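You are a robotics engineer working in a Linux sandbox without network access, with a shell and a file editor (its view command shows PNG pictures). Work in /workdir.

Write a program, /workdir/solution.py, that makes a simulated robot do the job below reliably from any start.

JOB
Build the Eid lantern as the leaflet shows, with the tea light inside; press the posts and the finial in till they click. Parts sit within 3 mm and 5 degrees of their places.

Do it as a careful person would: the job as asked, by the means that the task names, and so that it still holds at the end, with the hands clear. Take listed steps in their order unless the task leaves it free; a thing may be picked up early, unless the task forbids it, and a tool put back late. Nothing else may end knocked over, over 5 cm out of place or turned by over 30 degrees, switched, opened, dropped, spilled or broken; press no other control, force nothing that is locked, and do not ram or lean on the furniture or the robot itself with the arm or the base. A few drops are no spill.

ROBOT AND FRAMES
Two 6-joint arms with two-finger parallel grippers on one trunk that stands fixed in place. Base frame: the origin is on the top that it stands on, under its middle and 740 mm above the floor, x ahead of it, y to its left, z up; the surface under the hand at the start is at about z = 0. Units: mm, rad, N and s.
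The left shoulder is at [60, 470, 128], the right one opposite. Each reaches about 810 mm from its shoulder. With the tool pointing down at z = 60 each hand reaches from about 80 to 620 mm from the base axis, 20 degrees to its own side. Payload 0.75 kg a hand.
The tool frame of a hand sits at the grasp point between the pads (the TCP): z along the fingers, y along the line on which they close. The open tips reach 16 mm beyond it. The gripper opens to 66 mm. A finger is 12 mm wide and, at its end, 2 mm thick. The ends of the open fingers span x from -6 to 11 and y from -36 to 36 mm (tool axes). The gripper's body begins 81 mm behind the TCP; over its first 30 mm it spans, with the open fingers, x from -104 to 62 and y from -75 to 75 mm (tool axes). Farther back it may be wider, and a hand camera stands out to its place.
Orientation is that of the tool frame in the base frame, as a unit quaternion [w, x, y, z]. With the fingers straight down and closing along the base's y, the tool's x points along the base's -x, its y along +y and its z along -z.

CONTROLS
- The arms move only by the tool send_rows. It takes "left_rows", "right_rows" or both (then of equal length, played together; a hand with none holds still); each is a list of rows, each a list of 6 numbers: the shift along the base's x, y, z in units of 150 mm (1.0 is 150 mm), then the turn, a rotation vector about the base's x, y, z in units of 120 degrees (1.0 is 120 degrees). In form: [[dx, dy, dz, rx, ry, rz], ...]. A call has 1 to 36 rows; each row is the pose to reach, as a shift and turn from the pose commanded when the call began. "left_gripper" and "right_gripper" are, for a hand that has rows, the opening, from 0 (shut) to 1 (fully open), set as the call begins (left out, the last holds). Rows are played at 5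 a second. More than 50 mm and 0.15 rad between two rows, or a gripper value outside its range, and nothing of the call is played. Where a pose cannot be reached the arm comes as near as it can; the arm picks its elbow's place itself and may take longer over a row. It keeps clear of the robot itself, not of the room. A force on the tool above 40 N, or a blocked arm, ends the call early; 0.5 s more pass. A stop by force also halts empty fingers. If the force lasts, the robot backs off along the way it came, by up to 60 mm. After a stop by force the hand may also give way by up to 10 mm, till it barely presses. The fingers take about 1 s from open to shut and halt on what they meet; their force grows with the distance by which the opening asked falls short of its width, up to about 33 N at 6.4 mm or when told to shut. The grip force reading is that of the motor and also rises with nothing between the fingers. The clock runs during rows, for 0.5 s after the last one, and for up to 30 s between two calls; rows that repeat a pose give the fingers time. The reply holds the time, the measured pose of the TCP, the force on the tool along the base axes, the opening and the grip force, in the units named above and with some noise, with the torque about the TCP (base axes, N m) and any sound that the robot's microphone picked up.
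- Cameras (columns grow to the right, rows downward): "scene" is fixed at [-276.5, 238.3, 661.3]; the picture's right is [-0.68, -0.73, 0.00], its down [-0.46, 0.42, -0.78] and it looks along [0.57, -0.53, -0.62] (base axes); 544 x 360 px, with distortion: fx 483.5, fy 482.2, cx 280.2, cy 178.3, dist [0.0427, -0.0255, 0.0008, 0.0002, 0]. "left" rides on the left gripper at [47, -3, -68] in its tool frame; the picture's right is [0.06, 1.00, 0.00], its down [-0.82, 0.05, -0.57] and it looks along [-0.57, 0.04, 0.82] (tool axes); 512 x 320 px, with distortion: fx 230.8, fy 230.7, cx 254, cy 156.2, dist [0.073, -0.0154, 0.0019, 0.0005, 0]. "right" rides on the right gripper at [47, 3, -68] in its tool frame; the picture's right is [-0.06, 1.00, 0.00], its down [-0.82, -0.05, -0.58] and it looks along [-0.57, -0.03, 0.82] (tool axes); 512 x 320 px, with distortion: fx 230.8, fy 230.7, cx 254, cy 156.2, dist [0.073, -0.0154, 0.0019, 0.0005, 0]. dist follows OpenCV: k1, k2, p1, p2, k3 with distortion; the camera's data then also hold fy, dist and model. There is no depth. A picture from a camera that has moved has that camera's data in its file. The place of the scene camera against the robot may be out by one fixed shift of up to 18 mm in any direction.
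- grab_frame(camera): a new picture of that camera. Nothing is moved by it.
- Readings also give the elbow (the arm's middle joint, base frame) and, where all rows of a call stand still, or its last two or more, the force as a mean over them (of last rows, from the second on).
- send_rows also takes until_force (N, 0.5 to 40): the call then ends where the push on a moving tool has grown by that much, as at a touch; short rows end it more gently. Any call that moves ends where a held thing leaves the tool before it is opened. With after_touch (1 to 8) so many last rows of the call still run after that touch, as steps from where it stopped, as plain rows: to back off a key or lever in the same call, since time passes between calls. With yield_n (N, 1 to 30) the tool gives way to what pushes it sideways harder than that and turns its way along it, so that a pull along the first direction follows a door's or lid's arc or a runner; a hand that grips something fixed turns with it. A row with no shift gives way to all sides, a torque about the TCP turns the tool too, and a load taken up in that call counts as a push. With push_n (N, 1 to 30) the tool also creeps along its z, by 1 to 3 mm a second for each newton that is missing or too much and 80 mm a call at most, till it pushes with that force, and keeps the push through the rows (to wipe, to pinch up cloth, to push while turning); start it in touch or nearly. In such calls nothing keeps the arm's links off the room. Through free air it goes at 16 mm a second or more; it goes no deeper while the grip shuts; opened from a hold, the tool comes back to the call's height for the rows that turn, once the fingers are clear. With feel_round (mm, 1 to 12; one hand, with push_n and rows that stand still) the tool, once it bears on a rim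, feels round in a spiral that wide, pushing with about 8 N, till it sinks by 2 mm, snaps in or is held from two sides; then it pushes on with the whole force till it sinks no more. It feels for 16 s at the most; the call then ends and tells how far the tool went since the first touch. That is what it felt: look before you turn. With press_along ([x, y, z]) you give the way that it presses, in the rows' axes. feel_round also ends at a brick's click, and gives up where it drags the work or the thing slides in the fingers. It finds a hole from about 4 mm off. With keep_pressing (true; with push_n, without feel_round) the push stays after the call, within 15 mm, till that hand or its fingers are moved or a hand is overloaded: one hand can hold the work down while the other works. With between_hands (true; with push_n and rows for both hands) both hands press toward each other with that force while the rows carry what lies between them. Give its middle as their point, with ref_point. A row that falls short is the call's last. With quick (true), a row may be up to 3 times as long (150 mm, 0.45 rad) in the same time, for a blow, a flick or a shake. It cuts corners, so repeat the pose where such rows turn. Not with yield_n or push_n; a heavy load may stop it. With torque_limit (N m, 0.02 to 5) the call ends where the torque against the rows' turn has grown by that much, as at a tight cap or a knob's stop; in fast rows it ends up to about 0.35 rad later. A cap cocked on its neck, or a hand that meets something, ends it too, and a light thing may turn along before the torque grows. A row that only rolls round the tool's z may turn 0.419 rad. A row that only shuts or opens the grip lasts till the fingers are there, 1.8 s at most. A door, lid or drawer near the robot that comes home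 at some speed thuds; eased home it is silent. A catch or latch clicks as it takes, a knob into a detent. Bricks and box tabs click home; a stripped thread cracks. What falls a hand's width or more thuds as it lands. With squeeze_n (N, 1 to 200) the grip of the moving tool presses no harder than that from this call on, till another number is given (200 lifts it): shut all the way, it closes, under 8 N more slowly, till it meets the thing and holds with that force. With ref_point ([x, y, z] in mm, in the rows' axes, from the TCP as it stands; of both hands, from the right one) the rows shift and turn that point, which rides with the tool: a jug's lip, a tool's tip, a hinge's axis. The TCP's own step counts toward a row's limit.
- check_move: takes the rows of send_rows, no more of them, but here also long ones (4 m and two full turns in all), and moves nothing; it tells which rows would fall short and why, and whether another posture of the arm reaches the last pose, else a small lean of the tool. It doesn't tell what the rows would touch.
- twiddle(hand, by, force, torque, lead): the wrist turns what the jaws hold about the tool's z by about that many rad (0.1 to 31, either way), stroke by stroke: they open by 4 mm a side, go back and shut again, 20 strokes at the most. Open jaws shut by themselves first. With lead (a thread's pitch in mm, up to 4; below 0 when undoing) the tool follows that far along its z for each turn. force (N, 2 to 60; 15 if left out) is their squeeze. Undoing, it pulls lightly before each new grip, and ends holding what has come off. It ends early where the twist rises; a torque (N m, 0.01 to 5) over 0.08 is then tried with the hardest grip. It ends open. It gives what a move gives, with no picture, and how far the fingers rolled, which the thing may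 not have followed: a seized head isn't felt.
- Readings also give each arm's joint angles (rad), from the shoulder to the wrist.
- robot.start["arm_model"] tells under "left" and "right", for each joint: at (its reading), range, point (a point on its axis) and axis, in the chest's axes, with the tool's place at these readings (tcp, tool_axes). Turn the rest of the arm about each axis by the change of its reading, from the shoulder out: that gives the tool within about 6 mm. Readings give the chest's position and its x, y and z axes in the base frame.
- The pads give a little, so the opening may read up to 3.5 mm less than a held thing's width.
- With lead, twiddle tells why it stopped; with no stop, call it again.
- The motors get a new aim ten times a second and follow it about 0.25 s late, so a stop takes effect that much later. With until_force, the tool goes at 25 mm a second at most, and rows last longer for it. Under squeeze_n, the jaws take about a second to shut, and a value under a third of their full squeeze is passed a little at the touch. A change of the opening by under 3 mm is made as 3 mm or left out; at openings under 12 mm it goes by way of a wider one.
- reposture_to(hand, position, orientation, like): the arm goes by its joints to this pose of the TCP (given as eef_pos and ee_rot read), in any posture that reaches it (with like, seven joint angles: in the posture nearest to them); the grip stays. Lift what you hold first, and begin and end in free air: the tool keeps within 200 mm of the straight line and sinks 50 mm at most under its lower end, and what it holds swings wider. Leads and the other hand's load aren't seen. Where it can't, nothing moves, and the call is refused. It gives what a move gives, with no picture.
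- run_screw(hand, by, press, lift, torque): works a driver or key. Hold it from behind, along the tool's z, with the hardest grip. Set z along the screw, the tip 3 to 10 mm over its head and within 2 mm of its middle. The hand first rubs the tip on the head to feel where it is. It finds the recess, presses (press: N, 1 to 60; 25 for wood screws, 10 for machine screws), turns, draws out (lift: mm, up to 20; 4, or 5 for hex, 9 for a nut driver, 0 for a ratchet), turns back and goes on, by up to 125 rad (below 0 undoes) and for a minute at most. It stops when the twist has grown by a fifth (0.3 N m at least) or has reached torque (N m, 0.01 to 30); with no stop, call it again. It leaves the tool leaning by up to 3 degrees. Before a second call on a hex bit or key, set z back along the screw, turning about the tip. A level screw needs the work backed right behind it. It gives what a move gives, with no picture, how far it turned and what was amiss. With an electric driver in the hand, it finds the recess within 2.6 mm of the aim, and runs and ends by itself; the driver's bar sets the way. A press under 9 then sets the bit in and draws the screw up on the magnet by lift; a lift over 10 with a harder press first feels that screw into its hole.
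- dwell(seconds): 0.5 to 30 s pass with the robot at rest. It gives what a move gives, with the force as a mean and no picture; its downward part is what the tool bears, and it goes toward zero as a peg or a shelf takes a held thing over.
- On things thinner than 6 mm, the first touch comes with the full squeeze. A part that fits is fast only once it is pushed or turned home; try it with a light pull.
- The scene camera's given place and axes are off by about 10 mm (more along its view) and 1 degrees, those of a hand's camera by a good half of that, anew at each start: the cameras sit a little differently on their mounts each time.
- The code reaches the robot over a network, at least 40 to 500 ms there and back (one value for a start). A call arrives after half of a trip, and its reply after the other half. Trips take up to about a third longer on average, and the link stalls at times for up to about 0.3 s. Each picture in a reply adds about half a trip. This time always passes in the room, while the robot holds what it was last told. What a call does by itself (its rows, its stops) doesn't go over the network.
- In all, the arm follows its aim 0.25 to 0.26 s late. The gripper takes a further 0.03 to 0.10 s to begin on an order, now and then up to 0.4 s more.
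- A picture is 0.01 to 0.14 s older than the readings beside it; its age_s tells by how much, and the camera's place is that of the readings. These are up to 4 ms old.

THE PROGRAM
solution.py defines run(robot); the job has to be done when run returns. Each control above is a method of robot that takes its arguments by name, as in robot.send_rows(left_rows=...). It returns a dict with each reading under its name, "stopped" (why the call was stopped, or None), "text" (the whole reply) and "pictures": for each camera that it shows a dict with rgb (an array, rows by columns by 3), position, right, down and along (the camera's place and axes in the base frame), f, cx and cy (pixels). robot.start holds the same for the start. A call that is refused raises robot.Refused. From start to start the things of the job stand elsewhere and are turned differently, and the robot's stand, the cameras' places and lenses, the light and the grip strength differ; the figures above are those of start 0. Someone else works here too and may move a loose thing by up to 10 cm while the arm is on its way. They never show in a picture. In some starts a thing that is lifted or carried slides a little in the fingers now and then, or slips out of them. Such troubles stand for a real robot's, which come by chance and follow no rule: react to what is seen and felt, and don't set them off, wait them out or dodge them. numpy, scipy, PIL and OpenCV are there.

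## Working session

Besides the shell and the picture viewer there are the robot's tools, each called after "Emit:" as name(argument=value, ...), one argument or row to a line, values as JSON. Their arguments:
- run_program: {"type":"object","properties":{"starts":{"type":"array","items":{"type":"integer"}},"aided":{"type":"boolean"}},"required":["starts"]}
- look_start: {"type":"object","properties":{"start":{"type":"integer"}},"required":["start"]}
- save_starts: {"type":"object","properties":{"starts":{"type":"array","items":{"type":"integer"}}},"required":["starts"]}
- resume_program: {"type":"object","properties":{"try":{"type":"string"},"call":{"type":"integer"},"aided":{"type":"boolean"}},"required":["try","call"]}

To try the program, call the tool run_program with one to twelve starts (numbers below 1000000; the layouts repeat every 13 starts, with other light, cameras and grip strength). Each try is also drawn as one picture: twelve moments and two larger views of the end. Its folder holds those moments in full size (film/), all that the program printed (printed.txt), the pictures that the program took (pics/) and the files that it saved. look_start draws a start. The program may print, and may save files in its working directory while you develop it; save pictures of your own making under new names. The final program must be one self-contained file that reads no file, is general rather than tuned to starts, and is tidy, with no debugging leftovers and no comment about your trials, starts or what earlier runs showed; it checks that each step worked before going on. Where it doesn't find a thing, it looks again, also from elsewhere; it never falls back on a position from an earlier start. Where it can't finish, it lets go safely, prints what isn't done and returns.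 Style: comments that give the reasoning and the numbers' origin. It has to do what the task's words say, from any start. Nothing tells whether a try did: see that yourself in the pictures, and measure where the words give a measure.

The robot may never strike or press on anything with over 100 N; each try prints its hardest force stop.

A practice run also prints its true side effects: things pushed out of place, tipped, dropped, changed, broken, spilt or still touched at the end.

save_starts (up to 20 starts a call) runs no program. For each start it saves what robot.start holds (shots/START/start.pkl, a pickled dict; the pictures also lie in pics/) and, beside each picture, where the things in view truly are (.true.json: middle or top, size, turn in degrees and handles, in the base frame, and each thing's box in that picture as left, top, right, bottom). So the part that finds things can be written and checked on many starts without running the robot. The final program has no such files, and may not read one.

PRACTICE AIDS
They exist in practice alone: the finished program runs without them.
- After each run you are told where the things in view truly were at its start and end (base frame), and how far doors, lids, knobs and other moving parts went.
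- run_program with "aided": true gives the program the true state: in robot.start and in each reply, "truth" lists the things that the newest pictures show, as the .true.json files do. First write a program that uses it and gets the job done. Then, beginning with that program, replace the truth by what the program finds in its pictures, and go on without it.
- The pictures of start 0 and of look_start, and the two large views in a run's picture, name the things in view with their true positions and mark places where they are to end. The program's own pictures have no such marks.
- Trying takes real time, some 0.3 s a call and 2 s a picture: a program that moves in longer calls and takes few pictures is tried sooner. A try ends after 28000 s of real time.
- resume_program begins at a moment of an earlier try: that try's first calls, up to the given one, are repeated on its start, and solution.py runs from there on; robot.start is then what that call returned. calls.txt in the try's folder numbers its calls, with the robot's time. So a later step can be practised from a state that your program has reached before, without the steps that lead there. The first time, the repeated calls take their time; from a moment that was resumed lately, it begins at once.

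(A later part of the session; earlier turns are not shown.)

View /workdir/tmp/s.png

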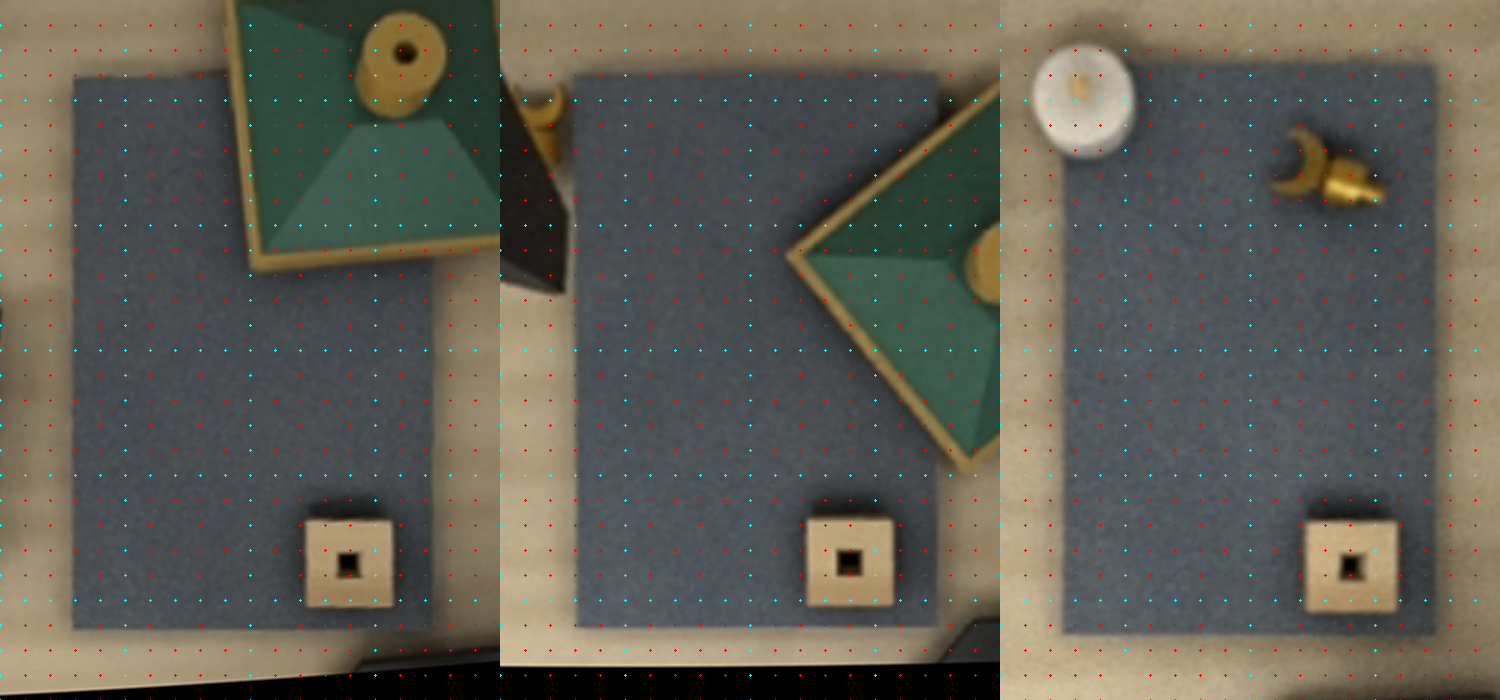

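View /workdir/tmp/f.png

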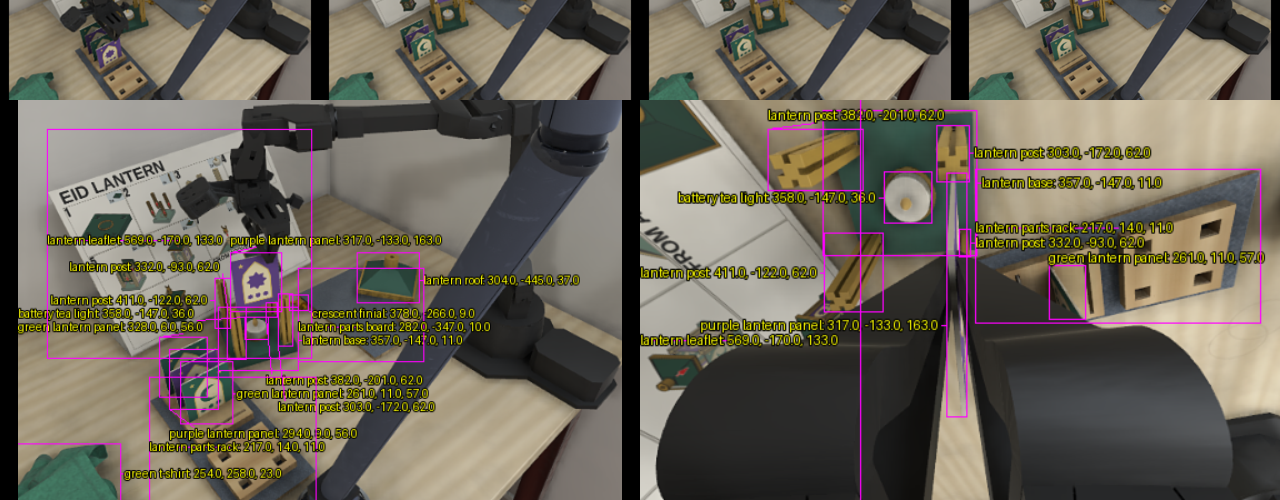

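```bash
cd /workdir && ls && wc -l src/*.py && cat src/a_head.py src/b_vision.py
```

```text
__pycache__
build.sh
dev.py
devhooks.py
geofit.py
kin.py
layouts.py
m_base.py
m_common.py
m_finger.py
m_joint.py
m_joint2.py
m_joint3.py
m_joint4.py
m_kin.py
m_lag.py
m_rack.py
m_roof.py
pics
plot.py
relook.py
runs
sheet.py
shots
solution.py
src
start0
t1.py
t2.py
t3.py
t4.py
t5.py
t6.py
tmp
x_joint.py
x_posts.py
x_press.py
x_survey.py
x_tea.py
   74 src/a_head.py
  352 src/b_vision.py
  134 src/c_shapes.py
  278 src/d_arm.py
  148 src/e_world.py
  231 src/f_eyes.py
  157 src/g_job.py
 1374 total
import cv2
import numpy as np
from scipy.spatial import ConvexHull
from scipy.spatial.transform import Rotation


# ---------------------------------------------------------------- rigid motions (4 x 4, mm and rad)

X, Y, Z = np.eye(3)
DEG = np.pi / 180


def pose(R=None, p=(0, 0, 0)):
    T = np.eye(4)
    if R is not None:
        T[:3, :3] = R
    T[:3, 3] = p
    return T


def shift(x=0.0, y=0.0, z=0.0):
    return pose(p=(x, y, z))


def turn(rotvec):
    return pose(cv2.Rodrigues(np.array(rotvec, float))[0])


def flat(x, y, yaw, z=0.0):
    """An upright pose."""
    return shift(x, y, z) @ turn(Z * yaw)


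def nudge(v):
    """The pose for six numbers: a shift and a rotation vector."""
    return pose(turn(v[3:6])[:3, :3], v[:3])


def six(T):
    return np.r_[T[:3, 3], Rotation.from_matrix(T[:3, :3]).as_rotvec()]


def inv(T):
    return pose(T[:3, :3].T, -T[:3, :3].T @ T[:3, 3])


def apply(T, points):
    return np.asarray(points, float) @ T[:3, :3].T + T[:3, 3]


def unit(v):
    return v / np.maximum(np.linalg.norm(v, axis=-1, keepdims=True), 1e-12)


def wrap(angle, period=2 * np.pi):
    return (angle + period / 2) % period - period / 2


def yaw_of(T):
    return np.arctan2(T[1, 0] - T[0, 1], T[0, 0] + T[1, 1])


def tilt_of(T):
    return np.arccos(np.clip(T[2, 2], -1, 1))


def gap(A, B):
    """The shift and the rotation vector, in the outer frame's axes, that take pose A to pose B."""
    return np.r_[B[:3, 3] - A[:3, 3], Rotation.from_matrix(B[:3, :3] @ A[:3, :3].T).as_rotvec()]


def moved(T, v):
    """The reverse of gap()."""
    return pose(turn(v[3:])[:3, :3] @ T[:3, :3], T[:3, 3] + v[:3])


# ---------------------------------------------------------------- pictures and colours

# Colours as (log R/G, log B/G) in a picture balanced on the table top, with how far they stray
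# between light and shade. Hue survives shading far better than brightness does.
TABLE_HUE = np.array([0.10, -0.215])
COLOURS = {
    "gold": ((0.25, -0.85), (0.13, 0.27)),
    "green": ((-0.52, -0.20), (0.20, 0.16)),
    "purple": ((0.42, 0.70), (0.20, 0.28)),
    "felt": ((-0.07, 0.13), (0.07, 0.11)),
    "wood": ((0.25, -0.33), (0.10, 0.15)),
    "white": ((0.01, -0.04), (0.045, 0.075)),
    "card": ((0.06, -0.13), (0.10, 0.14)),
    "black": ((0.01, -0.02), (0.15, 0.2)),
    "any": ((0.0, 0.0), (1e3, 1e3)),
}
COLOUR_NAMES = list(COLOURS)
ANY, BLACK, CARD = (COLOUR_NAMES.index(n) for n in ("any", "black", "card"))
HUE_MEAN = np.array([COLOURS[n][0] for n in COLOUR_NAMES])
HUE_SPREAD = np.array([COLOURS[n][1] for n in COLOUR_NAMES])


def hue(rgb):
    """Log colour ratios; the offset of 4 grey levels keeps the grain of dark pixels from ruling."""
    logs = np.log(rgb + 4.0)
    return np.stack([logs[..., 0] - logs[..., 1], logs[..., 2] - logs[..., 1]], -1)


def likeness(rgb, colour):
    """0 to 1: how well pixels fit a colour (an index, or an array of them that broadcasts)."""
    like = np.exp(-0.5 * (((hue(rgb) - HUE_MEAN[colour]) / HUE_SPREAD[colour]) ** 2).sum(-1))
    dark, light = np.clip((95 - rgb.max(-1)) / 35, 0, 1), np.clip((rgb.max(-1) - 40) / 30, 0, 1)
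    return like * np.where(colour == BLACK, dark, np.where(colour == CARD, light, 1))


def table_gains(pictures):
    """Channel gains that give the table top, the commonest bright warm hue, its standard colour."""
    pixels = np.vstack([cv2.blur(rgb, (5, 5))[:110:3, ::3].reshape(-1, 3) for rgb in pictures]).astype(float)
    hues = hue(pixels)
    near = (pixels[:, 1] > 80) & (np.abs(hues - TABLE_HUE) < (0.17, 0.15)).all(1)
    if near.sum() < 200:
        return np.ones(3)
    centre = np.median(hues[near], 0)
    for _ in range(6):
        inner = near & (np.abs(hues - centre) < 0.06).all(1)
        if inner.sum() > 50:
            centre = hues[inner].mean(0)
    red, blue = np.exp(TABLE_HUE - centre)
    return np.array([red, 1, blue]) * np.clip(150 / np.median(pixels[near, 1]), 0.7, 1.4)


class Picture:
    """One picture with its lens. `read` is the camera's pose as the robot gives it."""

    def __init__(self, data, gains=1.0):
        self.rgb = (data["rgb"] * gains).astype(np.float32)
        self.size = np.array(self.rgb.shape[1::-1])
        self.focal = np.array([data["f"], data.get("fy", data["f"])])
        self.centre = np.array([data["cx"], data["cy"]])
        self.dist = np.array(data.get("dist", np.zeros(5)), float)
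        axes = np.array([data["right"], data["down"], data["along"]]).T
        self.read = pose(Rotation.from_matrix(axes).as_matrix(), data["position"])
        self._maps = {}

    def project(self, points):
        """Camera-frame points to pixels. Far outside the view the lens polynomial is held still."""
        xy = points[..., :2] / np.maximum(points[..., 2:], 1.0)
        x, y = xy[..., 0], xy[..., 1]
        r2 = np.minimum(x * x + y * y, 2.5)
        k1, k2, p1, p2, k3 = self.dist
        radial = 1 + r2 * (k1 + r2 * (k2 + r2 * k3))
        xs, ys = np.clip(x, -2, 2), np.clip(y, -2, 2)
        bent = np.stack([x * radial + 2 * p1 * xs * ys + p2 * (r2 + 2 * xs * xs),
                         y * radial + p1 * (r2 + 2 * ys * ys) + 2 * p2 * xs * ys], -1)
        return bent * self.focal + self.centre

    def rays(self, pixels):
        """Pixels to camera-frame directions with z = 1."""
        K = np.array([[self.focal[0], 0, self.centre[0]], [0, self.focal[1], self.centre[1]], [0, 0, 1]])
        xy = cv2.undistortPoints(np.array(pixels, float).reshape(-1, 1, 2), K, self.dist)[:, 0]
        return np.c_[xy, np.ones(len(xy))]

    def inside(self, pixels, margin=0):
        return ((pixels >= margin) & (pixels <= self.size - 1 - margin)).all(-1)

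    def sample(self, pixels, image=None):
        image = self.rgb if image is None else image
        grid = pixels.reshape(pixels.shape[0], -1, 2).astype(np.float32)
        out = cv2.remap(image, grid, None, cv2.INTER_LINEAR, borderMode=cv2.BORDER_REPLICATE)
        return out.reshape(pixels.shape[:-1] + image.shape[2:])

    def map(self, colour):
        """The likeness of every pixel to a named colour."""
        if colour not in self._maps:
            smooth = cv2.GaussianBlur(self.rgb, (0, 0), 0.8)
            self._maps[colour] = likeness(smooth, COLOUR_NAMES.index(colour)).astype(np.float32)
        return self._maps[colour]


# ---------------------------------------------------------------- shapes: edges to look for, solids that hide

class Shape:
    """A rigid thing. Each edge has two sides, each a face's (normal, way across the face, colour).

    `rest` is how it lies on a level top, and it looks the same when turned there by `repeats`.
    It counts as seen where `least_share` of its edges are."""

    def __init__(self, least_share=0.5):
        self.least_share = least_share
        self.edges, self.solids, self.corners, self.patches = [], [], np.zeros((0, 3)), []
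        self.rest, self.repeats = np.eye(4), 2 * np.pi
        self._table = self._cloud = None

    def solid(self, points):
        """A convex block that hides what lies behind it."""
        points = np.array(points, float)
        self.solids.append((np.unique(ConvexHull(points).equations.round(4), axis=0), points))
        self.corners = np.vstack([self.corners, points])
        return self

    def mesh(self, faces, creases=False):
        """Edges from (corners, colour) faces, anticlockwise from outside. An edge between two faces of one
        colour counts only as an outline, unless it is sharp and `creases` says that shading shows it."""
        sides = {}
        for corners, colour in faces:
            corners = np.array(corners, float)
            normal = unit(np.cross(corners - corners[0], np.roll(corners, -1, 0) - corners[0]).sum(0))
            for a, b in zip(corners, np.roll(corners, -1, 0)):
                key = tuple(sorted([tuple(a.round(3)), tuple(b.round(3))]))
                way = unit(np.cross(normal, b - a))
                sides.setdefault(key, []).append((normal, way * ((corners - a) @ way).max(), colour))
        for (a, b), both in sides.items():
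            if len(both) == 2 and a != b:
                shaded = creases and both[0][0] @ both[1][0] < 0.85
                self.edges.append((a, b, both[0], both[1], shaded or both[0][2] != both[1][2]))
        return self

    def stack(self, rings, colours, hides=True, creases=False):
        """A body through rings of corners, from the bottom up. `colours` names the bottom, each band
        and the top; a bottom or top named None is left open, so that its rim is not looked for."""
        rings = [np.array(r, float) for r in rings]
        faces = [(rings[0][::-1], colours[0]), (rings[-1], colours[-1])]
        for low, high, colour in zip(rings, rings[1:], colours[1:]):
            n = len(low)
            faces += [([low[i], low[(i + 1) % n], high[(i + 1) % n], high[i]], colour) for i in range(n)]
            if hides and abs(high - low)[:, 2].max() > 0:
                self.solid(np.vstack([low, high]))
        return self.mesh([f for f in faces if f[1]], creases)

    def line(self, a, b, normal, way, colour, other="any"):
        """A border on a flat face: `colour` lies on the side that `way` points to."""
        normal, way = np.array(normal, float), 10 * unit(np.array(way, float))
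        self.edges.append((a, b, (normal, way, colour), (normal, -way, other), True))
        return self

    def patch(self, colour, points, weight=1.0):
        """Level points that show this colour from above as it rests; with a weight below 0, that do not."""
        self.patches.append((colour, np.array(points, float), weight))
        return self

    def lying(self, repeats, rest=None):
        self.repeats, self.rest = repeats, self.rest if rest is None else rest
        return self

    def table(self):
        if self._table is None:
            t = {"a": [e[0] for e in self.edges], "b": [e[1] for e in self.edges],
                 "normal": [(e[2][0], e[3][0]) for e in self.edges],
                 "way": [(e[2][1], e[3][1]) for e in self.edges],
                 "colour": [[COLOUR_NAMES.index(side[2]) for side in e[2:4]] for e in self.edges],
                 "crease": [e[4] for e in self.edges]}
            self._table = {k: np.array(v) for k, v in t.items()}
        return self._table

    def cloud(self):
        """Points some 8 mm apart on all edges, which stand for the shape as an obstacle."""
        if self._cloud is None:
            points = np.vstack([border(e[:2], 8) for e in self.edges])
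            self._cloud = points[np.unique(np.round(points / 4), axis=0, return_index=True)[1]]
        return self._cloud

    def distance(self, points):
        """How near points (own frame) come to the solids; too little near corners, never too much."""
        return min((points @ planes[:, :3].T + planes[:, 3]).max(1).min(initial=99) for planes, _ in self.solids)

    def hides(self, eye, points, margin):
        """Which points (own frame) lie behind this shape, grown by `margin` mm, as seen from `eye`."""
        hidden = np.zeros(len(points), bool)
        ray = points - eye
        for planes, _ in self.solids:
            height = planes[:, :3] @ eye + planes[:, 3] - margin
            rate = ray @ planes[:, :3].T
            t = -height / np.where(np.abs(rate) < 1e-9, 1e-9, rate)
            enter = np.where(rate < 0, t, 0).max(1)
            hidden |= enter < np.where(rate >= 0, t, 1).min(1).clip(max=1)
        return hidden


def square(half, z, half_y=None, at=(0, 0)):
    half_y = half if half_y is None else half_y
    return [(at[0] + sx * half, at[1] + sy * half_y, z) for sx, sy in ((-1, -1), (1, -1), (1, 1), (-1, 1))]


def circle(radius, z, n=24):
    angles = np.arange(n) * 2 * np.pi / n
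    radius *= 1 + (1 - np.cos(np.pi / n)) / 2  # corners outside by as much as the flats are inside
    return np.c_[radius * np.cos(angles), radius * np.sin(angles), np.full(n, float(z))]


def border(corners, step=9.0):
    """Points along the sides of a polygon."""
    corners = np.array(corners, float)
    return np.vstack([np.linspace(a, b, int(np.linalg.norm(b - a) / step) + 1, endpoint=False)
                      for a, b in zip(corners, np.roll(corners, -1, 0))])


class Marks:
    """Points on the edges of one shape that show in one picture, some 3 px apart."""

    def __init__(self, picture, shape, T, others, step=3.0):
        t = shape.table()
        eye = inv(T)[:3, 3]
        sight = unit(eye - (t["a"] + t["b"]) / 2)
        facing = np.einsum("ejk,ek->ej", t["normal"], sight)
        shows = facing > 0
        both = shows.all(1)
        edge = np.flatnonzero(shows.any(1) & (~both | t["crease"]))
        ends = picture.project(apply(T, np.stack([t["a"][edge], t["b"][edge]])))
        count = np.clip(np.linalg.norm(ends[1] - ends[0], axis=1) / step + 0.5, 1, 70).astype(int)
        along = np.concatenate([(np.arange(n) + 0.5) / n for n in count] or [[]])[:, None]
        edge = np.repeat(edge, count)
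        side = np.where(both, 0, shows[:, 1])[edge]
        points = t["a"][edge] * (1 - along) + t["b"][edge] * along
        seen = apply(T, points)
        pixel = picture.project(seen)
        tangent = unit(picture.project(apply(T, points + 0.1 * unit(t["b"] - t["a"])[edge])) - pixel)
        normal = tangent[:, ::-1] * (1, -1)
        widths = [((picture.project(apply(T, points + 0.01 * t["way"][edge, k])) - pixel) * normal).sum(1) * 100
                  for k in (side, 1 - side)]
        normal *= np.where(widths[0] > 0, -1, 1)[:, None]
        keep = (seen[:, 2] > 15) & picture.inside(pixel, 3) & ~shape.hides(eye, points, -0.25)
        # An edge is left out within 3 px of a nearer thing, whose own outline would be taken for it.
        for other, U in others:
            if keep.any():
                to_other = inv(U)
                depth = max(np.linalg.norm(apply(U, other.corners), axis=1).min(), 40)
                nearer = seen[keep] - 4 * unit(seen[keep])
                keep[keep] = ~other.hides(to_other[:3, 3], apply(to_other, nearer), 3 * depth / picture.focal[0])
        inner, outer = t["colour"][edge, side], np.where(both[edge], t["colour"][edge, 1], ANY)
        # A side's colour is taken 2 px from the edge, but in the middle of a card's narrow rim (in half
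        # pixels). The face of a card that is seen edge-on has no colour of its own to go by.
        depth = [np.where(c == CARD, np.abs(w).round().clip(2, 4), 4) for c, w in zip((inner, outer), widths)]
        if (t["colour"] == CARD).any():
            inner, outer = (np.where((c != CARD) & (np.abs(w) < 2.5), ANY, c) for c, w in zip((inner, outer), widths))
            keep &= (inner != ANY) | (outer != ANY)
        self.picture, self.points, self.pixel = picture, points[keep], pixel[keep]
        self.normal, self.inner, self.outer = normal[keep], inner[keep], outer[keep]
        self.depth = [d[keep, None].astype(int) for d in depth]

    def search(self, reach):
        """Along each mark's normal, rate every half pixel as a step from its inner to its outer colour."""
        self.steps = np.arange(-reach - 2, reach + 2.01, 0.5)
        if not len(self.points):
            self.rating = self.peak = np.zeros((0, len(self.steps) - 8))
            self.steps = self.steps[4:-4]
            return self
        line = self.pixel[:, None] + self.steps[None, :, None] * self.normal[:, None]
        aside = (self.normal[:, ::-1] * (1, -1))[:, None]
        profile = sum(self.picture.sample(line + k * aside) for k in (-1, 0, 1)) / 3
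        slope = np.linalg.norm(profile[:, 3:] + profile[:, 2:-1] - profile[:, 1:-2] - profile[:, :-3], axis=2)
        slope = (slope[:, 1:] + slope[:, :-1]) / 4
        before, here, after = slope[:, 1:-3], slope[:, 2:-2], slope[:, 3:-1]
        rows, at = np.arange(len(profile))[:, None], np.arange(4, profile.shape[1] - 4)
        near, far = profile[rows, at - self.depth[0]], profile[rows, at + self.depth[1]]
        inner, outer = self.inner[:, None], self.outer[:, None]
        fits = np.sqrt(likeness(near, inner) * likeness(far, outer))
        ends = np.where(inner == ANY, likeness(near, outer), likeness(far, inner))
        ends = np.where(inner == outer, 1, 1 - np.where(inner == CARD, 0.6, 0.8) * ends)
        self.steps = self.steps[4:-4]
        # 8 grey levels per pixel is well above the grain and below the faintest real edge.
        self.rating = here ** 2 / (here ** 2 + 8.0 ** 2) * fits * ends * self.picture.inside(line[:, 4:-4], 2)
        self.rating *= (here >= before) & (here > after)
        self.peak = self.steps + 0.25 * (after - before) / np.maximum(2 * here - before - after, 1e-6)
        return self

    def offsets(self, T):
        return ((self.picture.project(apply(T, self.points)) - self.pixel) * self.normal).sum(1)

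    def choose(self, T, width):
        """For each mark the best rated step near where pose T puts it: how far off it is, and its weight."""
        if not len(self.points):
            return np.zeros(0), np.zeros(0)
        miss = self.peak - self.offsets(T)[:, None]
        weight = self.rating / (1 + (miss / width) ** 2) ** 2
        best = np.arange(len(miss)), weight.argmax(1)
        return miss[best], weight[best]


class Fit:
    """Moves parameters till the edges of shapes lie on the edges in pictures.

    `scene(x)` lists (picture, shape, pose in the camera's frame, whether to fit it); things in one
    picture hide each other. `cov` says how far the parameters may lie from 0. Each item's edges are
    sought as far off as that allows, `reach` px at the most, and then ever nearer. After the fit,
    `found[i]` is the share of item i's marks with a matching edge and `count[i]` their number.
    """

    PIXEL_SIGMA = 0.6  # generous, since the errors of neighbouring marks are not independent

    def __init__(self, scene, cov, start=None, reach=20.0):
        self.x = np.zeros(len(cov)) if start is None else np.array(start, float)
        self.items, stiff = scene(self.x), np.linalg.inv(cov)
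        deltas = np.minimum(np.diag(cov) ** 0.5 * 0.01, 1e-3)
        for last_round in range(9, -1, -1):
            self.marks = {i: Marks(pic, shape, T, [(o[1], o[2]) for j, o in enumerate(self.items)
                                                   if j != i and o[0] is pic and o[1].solids])
                          for i, (pic, shape, T, wanted) in enumerate(self.items) if wanted}
            slopes = self._slopes(scene, deltas)
            doubts = {i: np.sqrt(((s @ cov) * s).sum(1).max(initial=0)) for i, s in slopes.items()}
            reaches = {i: np.ceil(np.clip(3 * doubt, 2, reach)) for i, doubt in doubts.items()}
            for i, m in self.marks.items():
                m.search(reaches[i])
            slopes = np.vstack(list(slopes.values()))
            sigma = np.concatenate([np.full(len(m.points), max(self.PIXEL_SIGMA, 0.15 * reaches[i]))
                                    for i, m in self.marks.items()])
            for narrowing in (0.8, 0.6, 0.45, 0.35):
                chosen = [m.choose(self.items[i][2], max(narrowing * reaches[i], 0.8)) for i, m in self.marks.items()]
                miss, weight = (np.concatenate(c) for c in zip(*chosen))
                weighted = slopes.T * weight / sigma ** 2
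                self.cov = np.linalg.inv(weighted @ slopes + stiff)
                self.x = self.x + self.cov @ (weighted @ miss - stiff @ self.x)
                self.items = scene(self.x)
            if max(reaches.values()) <= 2 or not last_round:
                break
            reach = max(np.floor(0.55 * max(reaches.values())), 2)
        self.surprise = np.sqrt(self.x @ stiff @ self.x)
        self.count = {i: len(m.points) for i, m in self.marks.items()}
        self.found = {i: (m.choose(self.items[i][2], 1.5)[1] > 0.15).sum() / max(self.count[i], 1)
                      for i, m in self.marks.items()}

    def _slopes(self, scene, deltas):
        """For each item, how far its marks move across their edges for a unit of each parameter."""
        now = {i: m.offsets(self.items[i][2]) for i, m in self.marks.items()}
        slopes = {i: np.zeros((len(offsets), len(deltas))) for i, offsets in now.items()}
        for k, delta in enumerate(np.diag(deltas)):
            items = scene(self.x + delta)
            for i, m in self.marks.items():
                if np.abs(items[i][2] - self.items[i][2]).max() > 1e-11:
                    slopes[i][:, k] = (m.offsets(items[i][2]) - now[i]) / deltas[k]
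        return slopes
```

```bash
cd /workdir && cat src/c_shapes.py src/d_arm.py
```

```text
# ---------------------------------------------------------------- the things (mm, measured in close-up pictures)

def finger_shape(side):
    """One finger in the tool frame, with its tip's inner face on y = 0: a wedge and its wide root."""
    def points(*p):
        return np.array(p, float) * (1, side, 1)
    near, far, outer = points((9.1, -0.2, 12.9), (-0.8, -0.2, 12.9), (9.1, 1.6, 12.9))
    outer_back, far_back = points((18.6, 22.6, -35), (-18.3, 4.7, -35))
    shape = Shape().line(outer, outer_back, (1, 0, -0.3), -side * Y, "black")
    shape.line(far, far_back, (0, -side, -0.3), X, "black").line(near, far, (0, -side, -0.3), -Z, "black")
    shape.solid(points((9, 0, 12.8), (-0.7, 0, 12.8), (9, 1.5, 12.8), (-0.7, 1.5, 12.8),
                       (19.5, 5.3, -40), (19.5, 24.6, -40), (-30, 8.3, -68), (-30, 34, -68)))
    return shape.solid(points(*[(x, y, z) for x, z in ((19.5, -40), (25, -44), (27, -54), (22, -66), (0, -66))
                                for y in (6, 27)]))


FINGERS = [(side, finger_shape(side)) for side in (1, -1)]
FINGERTIP = np.array([4.2, 0, 12.9])
# The gripper's body as the task gives it, a wider part behind it up to the wrist, and the camera.
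HAND = (Shape().solid(square(83, -81, 75, (-21, 0)) + square(83, -111, 75, (-21, 0)))
        .solid(square(90, -111, 80, (-20, 0)) + square(60, -230, 60))
        .solid(square(25, -52, 25, (50, 0)) + square(25, -111, 25, (50, 0))))


def fingers_in(picture, camera_in_tool, opening, wanted=False):
    return [(picture, shape, inv(camera_in_tool) @ shift(y=side * opening / 2), wanted) for side, shape in FINGERS]


def find_mount(pictures, nominal):
    """The camera's true place on the hand, from the outline of the fully open fingers."""
    def scene(x):
        return [item for p in pictures for item in fingers_in(p, nominal @ nudge(x), 66.0, True)]
    cov = np.diag(np.square([4, 4, 9] + [0.5 * DEG] * 3))
    fits = [Fit(scene, cov, [0, 0, ahead, 0, 0, 0], 30) for ahead in (0, -14, 14)]
    best = max(fits, key=lambda f: min(f.found.values()))
    return nominal @ nudge(best.x), min(best.found.values())


BASE_TOP, BOARD_TOP = 18.0, 8.0
SOCKETS = [shift(42 * sx, 42 * sy, BASE_TOP) for sx, sy in ((1, 1), (1, -1), (-1, 1), (-1, -1))]
POST_LENGTH, PEG_LENGTH = 100.0, 12.0
POST_TOP = BASE_TOP + POST_LENGTH
PANEL_WIDTH, PANEL_HEIGHT, PANEL_THICKNESS = 75.0, 97.0, 2.0
TEA_LIGHT_HEIGHT, RING_HEIGHT = 16.0, 4.0
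COLLAR_TOP = 62.0
RACK_POSTS = [shift(x, y, 21) for y in (-40, -95) for x in (28, -28)]
RACK_PANELS = [shift(0, y, 8) for y in (12, 46, 80, 114)]


def base_shape():
    shape = Shape().stack([square(57, 0), square(57, BASE_TOP)], [None, "green", "green"])
    for socket in SOCKETS:
        mouth = apply(socket, square(7.1, 0))
        for a, b in zip(mouth, np.roll(mouth, -1, 0)):
            shape.line(a, b, Z, np.cross(unit(b - a), Z), "green")
    top = BASE_TOP + RING_HEIGHT
    ring = [circle(23.1, BASE_TOP), circle(23.1, top), circle(19.8, top), circle(19.8, BASE_TOP)]
    shape.stack(ring, [None, "gold", "gold", "gold", None], hides=False)
    shape.patch("green", np.vstack([border(square(52, BASE_TOP)), circle(31, BASE_TOP)]))
    shape.patch("green", border(square(66, BASE_TOP / 2)), -1)
    return shape.patch("gold", circle(21.5, top), 0.7).patch("gold", circle(8, top), -0.5).lying(90 * DEG)


def post_shape():
    """16 mm square with a groove 3 wide and 4 deep in each face; the origin is at its shoulder."""
    face = np.array([(7.9, -7.9, 0), (7.9, -1.5, 0), (4, -1.5, 0), (4, 1.5, 0), (7.9, 1.5, 0)])
    outline = np.vstack([apply(turn(Z * k * np.pi / 2), face) for k in range(4)])
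    shape = Shape().stack([outline, outline + POST_LENGTH * Z], ["gold"] * 3, hides=False)
    for half, at in [(4, (0, 0))] + [(3.2, (4.7 * sx, 4.7 * sy)) for sx in (1, -1) for sy in (1, -1)]:
        shape.solid(square(half, 0, at=at) + square(half, POST_LENGTH, at=at))
    return shape


def rack_shape():
    """A felt board with two wooden blocks, one for the posts and one for the panels."""
    shape = Shape().stack([square(62.5, z, 135) for z in (0, 7.7)], [None, "wood", "felt"])
    blocks = [(44.8, (0, -67.5)), (63.9, (0, 63))]
    for half, at in blocks:
        shape.stack([square(45.9, z, half, at) for z in (7.7, 21)], ["wood"] * 3)
    shape.patch("felt", np.vstack([border(square(55, 7.7, 129)), border(square(40, 7.7, 8, (0, -122)))]))
    shape.patch("felt", border(square(71, 4, 143)), -1)
    shape.patch("felt", np.vstack([border(square(36, 21, half - 9, at)) for half, at in blocks]), -1)
    return shape.patch("gold", np.vstack([apply(at, square(4, 50)) for at in RACK_POSTS]), 0.3)


def panel_shape(colour):
    """Printed on both faces (x across, z up from its foot), with white cut edges."""
    low, high = (square(PANEL_WIDTH / 2, z, PANEL_THICKNESS / 2) for z in (0, PANEL_HEIGHT))
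    walls = [([low[i], low[(i + 1) % 4], high[(i + 1) % 4], high[i]], ("card" if i % 2 else colour))
             for i in range(4)]
    return Shape(0.3).mesh(walls + [(low[::-1], "card"), (high, "card")]).solid(low + high)


def tea_light_shape():
    top = TEA_LIGHT_HEIGHT
    shape = Shape().stack([circle(19, 0), circle(19, top)], ["white"] * 3, creases=True)
    flame = [circle(r, z, 12) for r, z in ((2.5, top), (4.4, 22), (4.2, 27), (0.7, 35.7))]
    shape.stack(flame, [None, "gold", "gold", "gold", None])
    shape.patch("white", np.vstack([circle(11, top), circle(15, top)])).patch("white", circle(29, top / 2), -1)
    return shape.patch("gold", circle(1.5, 25, 4), 0.3).lying(0)


def roof_shape():
    """A green pyramid on a gold eave, with a gold collar round the finial's hole."""
    shape = Shape().stack([square(57, 5), square(57, 11), square(53.1, 11), square(15.5, 42.5)],
                          [None, "gold", "gold", "green", None], creases=True)
    collar = [circle(14.1, 42.5), circle(14.1, COLLAR_TOP), circle(4.2, COLLAR_TOP), circle(4.2, 52)]
    shape.stack(collar, ["green", "gold", "gold", "any", None], hides=False, creases=True)
    shape.solid(np.vstack(collar[:2]))
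    shape.patch("gold", circle(9, COLLAR_TOP)).patch("gold", border(square(55, 11)), 0.5)
    return shape.patch("green", border(square(46, 17))).patch("green", border(square(64, 11)), -1).lying(90 * DEG)


def finial_shape():
    """A round-tipped peg under a barrel, and on it a crescent in the x-z plane; the origin is at its shoulder."""
    profile = ((1.5, -9.8), (3.2, -8.4), (4, -6), (4, 0), (9, 0), (9, 13.5), (3, 16.5))
    shape = Shape().stack([circle(r, z, 20) for r, z in profile], ["gold"] * 7 + [None])
    outer = [(11.7 * np.sin(a), 28 - 11.7 * np.cos(a)) for a in np.linspace(-126, 126, 17) * DEG]
    inner = [(9 * np.sin(a), 32.8 - 9 * np.cos(a)) for a in np.linspace(-103, 103, 17) * DEG]
    # Each ring is one cut across the crescent, from horn to horn.
    cuts = [[(xo, -1.5, zo), (xo, 1.5, zo), (xi, 1.5, zi), (xi, -1.5, zi)] for (xo, zo), (xi, zi) in zip(outer, inner)]
    shape.stack(cuts, ["gold"] * 18)
    # It lies with its crescent level, toward +x.
    shape.patch("gold", [(x, y, 13) for x in (2, 7, 12) for y in (-5, 0, 5)] + [(19, y, 10) for y in (-4, 0, 4)])
    shape.patch("gold", [(x, y, 10) for x in (-5, 24, 29) for y in ((0,) if x < 0 else (-9.5, 9.5))], 0.3)
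    shape.patch("gold", border(square(32, 8, 18, (12, 0))), -1.5)
    return shape.lying(2 * np.pi, pose(np.array([Y, Z, X]).T, (0, 0, 9)))


BASE, POST, RACK, TEA_LIGHT = base_shape(), post_shape(), rack_shape(), tea_light_shape()
ROOF, FINIAL = roof_shape(), finial_shape()
PANELS = {colour: panel_shape(colour) for colour in ("purple", "green")}


# ---------------------------------------------------------------- the arm

class Trouble(Exception):
    """A step did not work; the text says what was seen or felt."""


def about_z(angle):
    c, s = np.cos(angle), np.sin(angle)
    return np.array([[c, -s, 0], [s, c, 0], [0, 0, 1]])


def about_y(angle):
    c, s = np.cos(angle), np.sin(angle)
    return np.array([[c, 0, s], [0, 1, 0], [-s, 0, c]])


def aimed(heading, lean=0.0, roll=0.0):
    """Fingers down, the camera looking toward `heading`; `lean` swings the tips that way, `roll` sideways."""
    return pose(about_z(heading)) @ turn(X * roll) @ pose(about_y(np.pi - lean))


def eased(rows):
    """Shares of a way for about that many full-speed rows, starting and ending gently."""
    n = int(np.ceil(rows))
    weights = np.ones(max(n, 1)) if n < 3 else np.r_[0.3, 0.7, np.ones(n - 2), 0.7, 0.3]
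    return np.cumsum(weights) / weights.sum()


class Arm:
    """One arm: waist, shoulder, elbow, forearm roll, wrist pitch and wrist roll, all 0 when it points up.

    Poses handed in and out are true ones: the readings corrected by `errors`, which the pictures teach.
    """

    # A joint comes to rest off its aim by droop and by friction against the way it came, each with a
    # part that grows with the joint's load. These are first guesses (rad); every free move refines them.
    LAG = np.array([[0, -6, 0, 0], [3, 3, 13, -13], [0, 0, 9, -7], [-1, -2, 0, 0], [2, -3, 0, 0], [0, -4, 0, 0]]) * 1e-3
    LAG_SPREAD = np.array([3, 3, 5, 4]) * 1e-3
    LAG_SCATTER = 2.5e-3
    # N m per rad, from pressing on the table.
    STIFFNESS = np.array([43, 265, 227, 78, 37, 10.4])
    # Joint zero errors (6), sag of joints 2 to 5 under their load (4), the hand's seat (6).
    ERROR_SPREAD = np.r_[0.2 * DEG, [1.5 * DEG] * 2, [3 * DEG] * 3, [0.6 * DEG] * 4, 1.5, 1.5, 2.5, [0.3 * DEG] * 3]

    def __init__(self, robot, side):
        self.robot, self.side = robot, side
        model = robot.start["arm_model"][side]
        _, shoulder, _, elbow, _, wrist, _ = np.array(model["point"])
        self.shoulder = shoulder + robot.start["chest position"]
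        self.upper, self.fore = np.linalg.norm(elbow - shoulder), np.linalg.norm(wrist - elbow)
        self.hand = np.linalg.norm(model["tcp"] - wrist)
        outward = unit((wrist - shoulder) * (1, 1, 0))
        self.crook = np.arctan2((elbow - shoulder) @ outward, (elbow - shoulder)[2]) - model["at"][1]
        # Kept 0.08 rad off the stops, and off the straight elbow, where the arm loses its way out.
        self.limits = np.delete(model["range"], 2, 0) + (0.08, -0.08)
        self.limits[2, 0] = 0.55
        self.errors = np.zeros(len(self.ERROR_SPREAD))
        self.lag, self.lag_cov = self.LAG.copy(), np.tile(np.diag(self.LAG_SPREAD ** 2), (6, 1, 1))
        self.q, self.way = np.array([0, 0, 0, 0, 1.0, 0]), np.zeros(6)
        self._take(robot.start)
        self.aim = self.q.copy()
        self.gains, self.mount, self._mounts = 1.0, None, []
        self.clicks, self.stopped = 0, None

    # ---- kinematics

    def frames(self, q):
        """The read pose of the tool, the joints' axes and a point on each."""
        waist = about_z(q[0])
        elbow = self.shoulder + waist @ about_y(q[1] + self.crook)[:, 2] * self.upper
        forearm = waist @ about_y(q[1] + q[2])
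        wrist = elbow + forearm[:, 2] * self.fore
        rolled = forearm @ about_z(q[3])
        R = rolled @ about_y(q[4]) @ about_z(q[5])
        axes = np.array([Z, waist[:, 1], waist[:, 1], forearm[:, 2], rolled[:, 1], R[:, 2]])
        points = np.array([self.shoulder, self.shoulder, elbow, wrist, wrist, wrist])
        return pose(R, wrist + R[:, 2] * self.hand), axes, points

    def load(self, q):
        """The weight's torque on each joint, as the lever of the hand's middle over 300 mm."""
        T, axes, points = self.frames(q)
        arms = T[:3, 3] - 100 * T[:3, 2] - points
        return (axes[:, 1] * arms[:, 0] - axes[:, 0] * arms[:, 1]) / 300 * (0, 1, 1, 1, 1, 0)

    def inverse(self, T, near):
        """The joints for a read pose, in the wrist posture nearest to `near`; None if out of reach."""
        x, y, z = T[:3, 3] - T[:3, 2] * self.hand - self.shoulder
        span, a, b = np.linalg.norm((x, y, z)), self.upper, self.fore
        if not abs(a - b) < span < a + b:
            return None
        waist, slant = np.arctan2(y, x), np.arctan2(np.hypot(x, y), z)
        shoulder = slant - np.arccos((a * a + span * span - b * b) / (2 * a * span)) - self.crook
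        forearm = slant + np.arccos((b * b + span * span - a * a) / (2 * b * span))
        W = (about_z(waist) @ about_y(forearm)).T @ T[:3, :3]
        options = [np.array([waist, shoulder, forearm - shoulder, np.arctan2(s * W[1, 2], s * W[0, 2]),
                             s * tilt_of(W), np.arctan2(s * W[2, 1], -s * W[2, 0])]) for s in (1, -1)]
        return min(options, key=lambda q: abs(q[3] - near[3]) + abs(q[4] - near[4]))

    def tool(self, q=None, errors=None):
        """The true pose of the tool."""
        q, errors = self.q if q is None else q, self.errors if errors is None else errors
        return self.frames(q + errors[:6] + np.r_[0, errors[6:10], 0] * self.load(q))[0] @ nudge(errors[10:])

    def joints_for(self, T, near=None):
        """The readings at which the tool is truly at T; None if the arm can't get there."""
        q = self.q if near is None else near
        for _ in range(4):
            q = self.inverse(T @ inv(self.tool(q)) @ self.frames(q)[0], q)
            if q is None:
                return None
        return q if ((q > self.limits[:, 0]) & (q < self.limits[:, 1])).all() else None

    # ---- moving

    def _take(self, reply):
        w, x, y, z = reply[self.side + "_ee_rot"]
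        self.read = pose(Rotation.from_quat([x, y, z, w]).as_matrix(), reply[self.side + "_eef_pos"])
        self.q = self.inverse(self.read, self.q)
        self.opening = reply[self.side + "_opening"]
        self.force = np.array(reply.get(self.side + "_mean force", reply[self.side + "_ft_force"]))

    def wake(self):
        """Rows count from the commanded pose, which no reading tells; one absolute move makes it known.
        Where that is refused, the aims stay off by the joints' first lag, and the lag learns it."""
        T = shift(z=10) @ self.read
        x, y, z, w = Rotation.from_matrix(T[:3, :3]).as_quat()
        try:
            self._take(self.robot.reposture_to(hand=self.side, position=T[:3, 3].tolist(), orientation=[w, x, y, z]))
        except self.robot.Refused:
            return
        self.aim = self.inverse(T, self.q)

    def send(self, aims, opening=None, **options):
        """Play joint aims as rows. Returns False if the robot ended the call early."""
        if opening is not None:
            options[self.side + "_gripper"] = float(np.clip(opening / 66, 0, 1))
        aims = self._filled(aims)
        for first in range(0, len(aims), 36):
            begin, chunk = self.frames(self.aim)[0], aims[first:first + 36]
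            rows = [(gap(begin, self.frames(aim)[0]) / np.repeat([150, 120 * DEG], 3)).tolist() for aim in chunk]
            reply = self.robot.send_rows(**{self.side + "_rows": rows}, **options)
            self._take(reply)
            self.clicks += "snap" in reply["text"] or "click" in reply["text"]
            self.stopped, self.aim = reply["stopped"], np.array(chunk[-1])
            if self.stopped:
                self.aim, self.way = self.q.copy(), np.zeros(6)
                return False
        return True

    def _filled(self, aims):
        """Put rows in between where two aims are farther apart than a row may be (50 mm, 0.15 rad)."""
        rows, last = [], self.aim
        for aim in aims:
            step = gap(self.frames(last)[0], self.frames(aim)[0])
            n = int(max(np.linalg.norm(step[:3]) / 46, np.linalg.norm(step[3:]) / 0.14)) + 1
            rows += [last + (aim - last) * k / n for k in range(1, n + 1)]
            last = aim
        return rows

    def _terms(self, q, way):
        load = self.load(q)
        return np.c_[np.ones(6), way, load, way * abs(load)]

    def lag_at(self, q, way):
        return (self.lag * self._terms(q, way)).sum(1)

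    def follow(self, path, opening=None, free=True):
        """Lead the joints through `path`, each aim ahead by what that joint needs in its direction."""
        aims, last, way, run = [], self.q, self.way.copy(), np.zeros(6)
        for q in path:
            # A joint is turned round only for 1.5 mrad or more; less is lost in the scatter.
            going = (np.abs(q - last) > 1.5e-3) | ((q - last) * way > 0)
            now = np.where(going, np.sign(q - last), way)
            run = np.where(now == way, run, 0) + going * np.abs(q - last)
            way, last = now, np.where(going, q, last)
            aims.append(last - self.lag_at(last, way))
        self.way = way
        if not self.send(aims + aims[-1:], opening):
            return False
        terms = self._terms(self.q, way)
        surprise = self.q - self.aim - self.lag_at(self.q, way)
        for j in np.flatnonzero((run > 0.015) & (np.abs(surprise) < 0.02) & free):
            gain = self.lag_cov[j] @ terms[j] / (terms[j] @ self.lag_cov[j] @ terms[j] + self.LAG_SCATTER ** 2)
            self.lag[j] += gain * surprise[j]
            self.lag_cov[j] += 0.002 * np.diag(self.LAG_SPREAD ** 2) - np.outer(gain, terms[j] @ self.lag_cov[j])
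        return True

    def arc_to(self, goal, speed=45.0, start=None):
        """The joints along a way to the joints `goal`, all turning at once, at up to `speed` mm a row."""
        start = self.q if start is None else start
        probe = [self.frames(start + (goal - start) * s)[0] for s in np.linspace(0, 1, 9)]
        steps = np.array([gap(a, b) for a, b in zip(probe, probe[1:])])
        shifts, turns = np.linalg.norm(steps[:, :3], axis=1), np.linalg.norm(steps[:, 3:], axis=1)
        return [start + (goal - start) * s for s in eased(8 * max(shifts.max() / speed, turns.max() / 0.135))]

    def line_to(self, T, speed=20.0, start=None):
        """The joints along a straight way to T; None if the arm can't keep to it."""
        path = [self.q if start is None else start]
        here = self.tool(path[0])
        step = gap(here, T)
        for s in eased(max(np.linalg.norm(step[:3]) / speed, np.linalg.norm(step[3:]) / 0.1)):
            path.append(self.joints_for(moved(here, step * s), path[-1]))
            if path[-1] is None:
                return None
        return path[1:]

    def straight(self, T, speed=20.0, opening=None, free=True):
        path = self.line_to(T, speed)
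        if path is None:
            raise Trouble(f"the hand cannot reach {T[:3, 3].round()}")
        return self.follow(path, opening, free)

    def inch(self, down, aside=(0, 0), rows=1):
        """A small step down, and as far aside as shoulder and elbow can go without turning round.

        Turns of the commanded pose arrive in lumps of about 10 mrad and a joint that turns round is
        uncertain by a millimetre, while a plain shift with loaded joints is followed to 0.4 mm."""
        command = self.frames(self.aim)[0]
        outward = about_z(self.q[0])[:, 0]
        across = np.cross(Z, outward)
        aside = np.r_[aside, 0]

        def change(step):
            return self.inverse(shift(*step) @ command, self.aim) - self.aim
        sinking, reaching = change(-Z * down)[1:3], change(outward * (aside @ outward))[1:3]
        share = min([1.0] + [-0.9 * s / r for s, r in zip(sinking, reaching) if s * r < 0])
        step = -Z * down + outward * (aside @ outward) * share
        sideways = aside @ across
        if abs(sideways) > 0.25:
            way = self.way.copy()
            way[0] = np.sign(sideways)
            slack = abs(self.q - self.aim - self.lag_at(self.q, way))[0] if way[0] != self.way[0] else 0
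            radius = (command[:3, 3] - self.shoulder) @ outward
            step, self.way = step + across * (sideways + 0.8 * way[0] * slack * radius), way
        return self.send([self.aim + change(step * k / rows) for k in range(1, rows + 1)] + [self.aim + change(step)])

    def funnel(self, point, goal, step=3.0):
        """Sink till `point` (tool frame) is at `goal`, steering on the way. Returns what is still missing."""
        for _ in range(int((apply(self.tool(), point)[2] - goal[2]) / step) + 3):
            missing = goal - apply(self.tool(), point)
            if missing[2] > -0.6 or not self.inch(min(step, -missing[2]), 0.9 * missing[:2]):
                break
        return goal - apply(self.tool(), point)

    def push(self, point, newtons):
        """Press straight down through `point` (tool frame). A shift of the command would also push
        sideways, so each joint is aimed past its reading by just the torque that the force needs."""
        _, axes, points = self.frames(self.q)
        torque = np.cross(axes, apply(self.read, point) - points) @ (-Z * newtons) / 1000
        self.way = np.where(np.abs(torque) > 0.05 * newtons, np.sign(torque), 0)
        aim = self.q - self.lag_at(self.q, self.way) + torque / self.STIFFNESS
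        return self.send([(self.aim + aim) / 2, aim, aim, aim])

    def relax(self, rows=3, opening=None):
        """Take the force off without moving: each aim goes to the middle of its joint's slack."""
        self.way = np.zeros(6)
        return self.send([self.q - self.lag_at(self.q, self.way)] * rows, opening)

    def grip(self, opening):
        """The fingers take a second from open to shut, and may begin half a second late."""
        return self.relax(3 + int(5 * abs(opening - self.opening) / 66), opening)

    # ---- seeing

    def look(self):
        """A picture from this hand, with the joints at which it was taken."""
        picture = Picture(self.robot.grab_frame(camera=self.side)["pictures"][self.side], self.gains)
        # The camera's pose is given with more digits than the tool's, so it tells the joints better.
        self._mounts.append(six(inv(self.read) @ picture.read))
        self.nominal_mount = nudge(np.mean(self._mounts, 0))
        self.q = picture.q = self.inverse(picture.read @ inv(self.nominal_mount), self.q)
        picture.opening = self.opening
        return picture

    def camera(self, picture, errors=None):
        return self.tool(picture.q, errors) @ self.mount
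```

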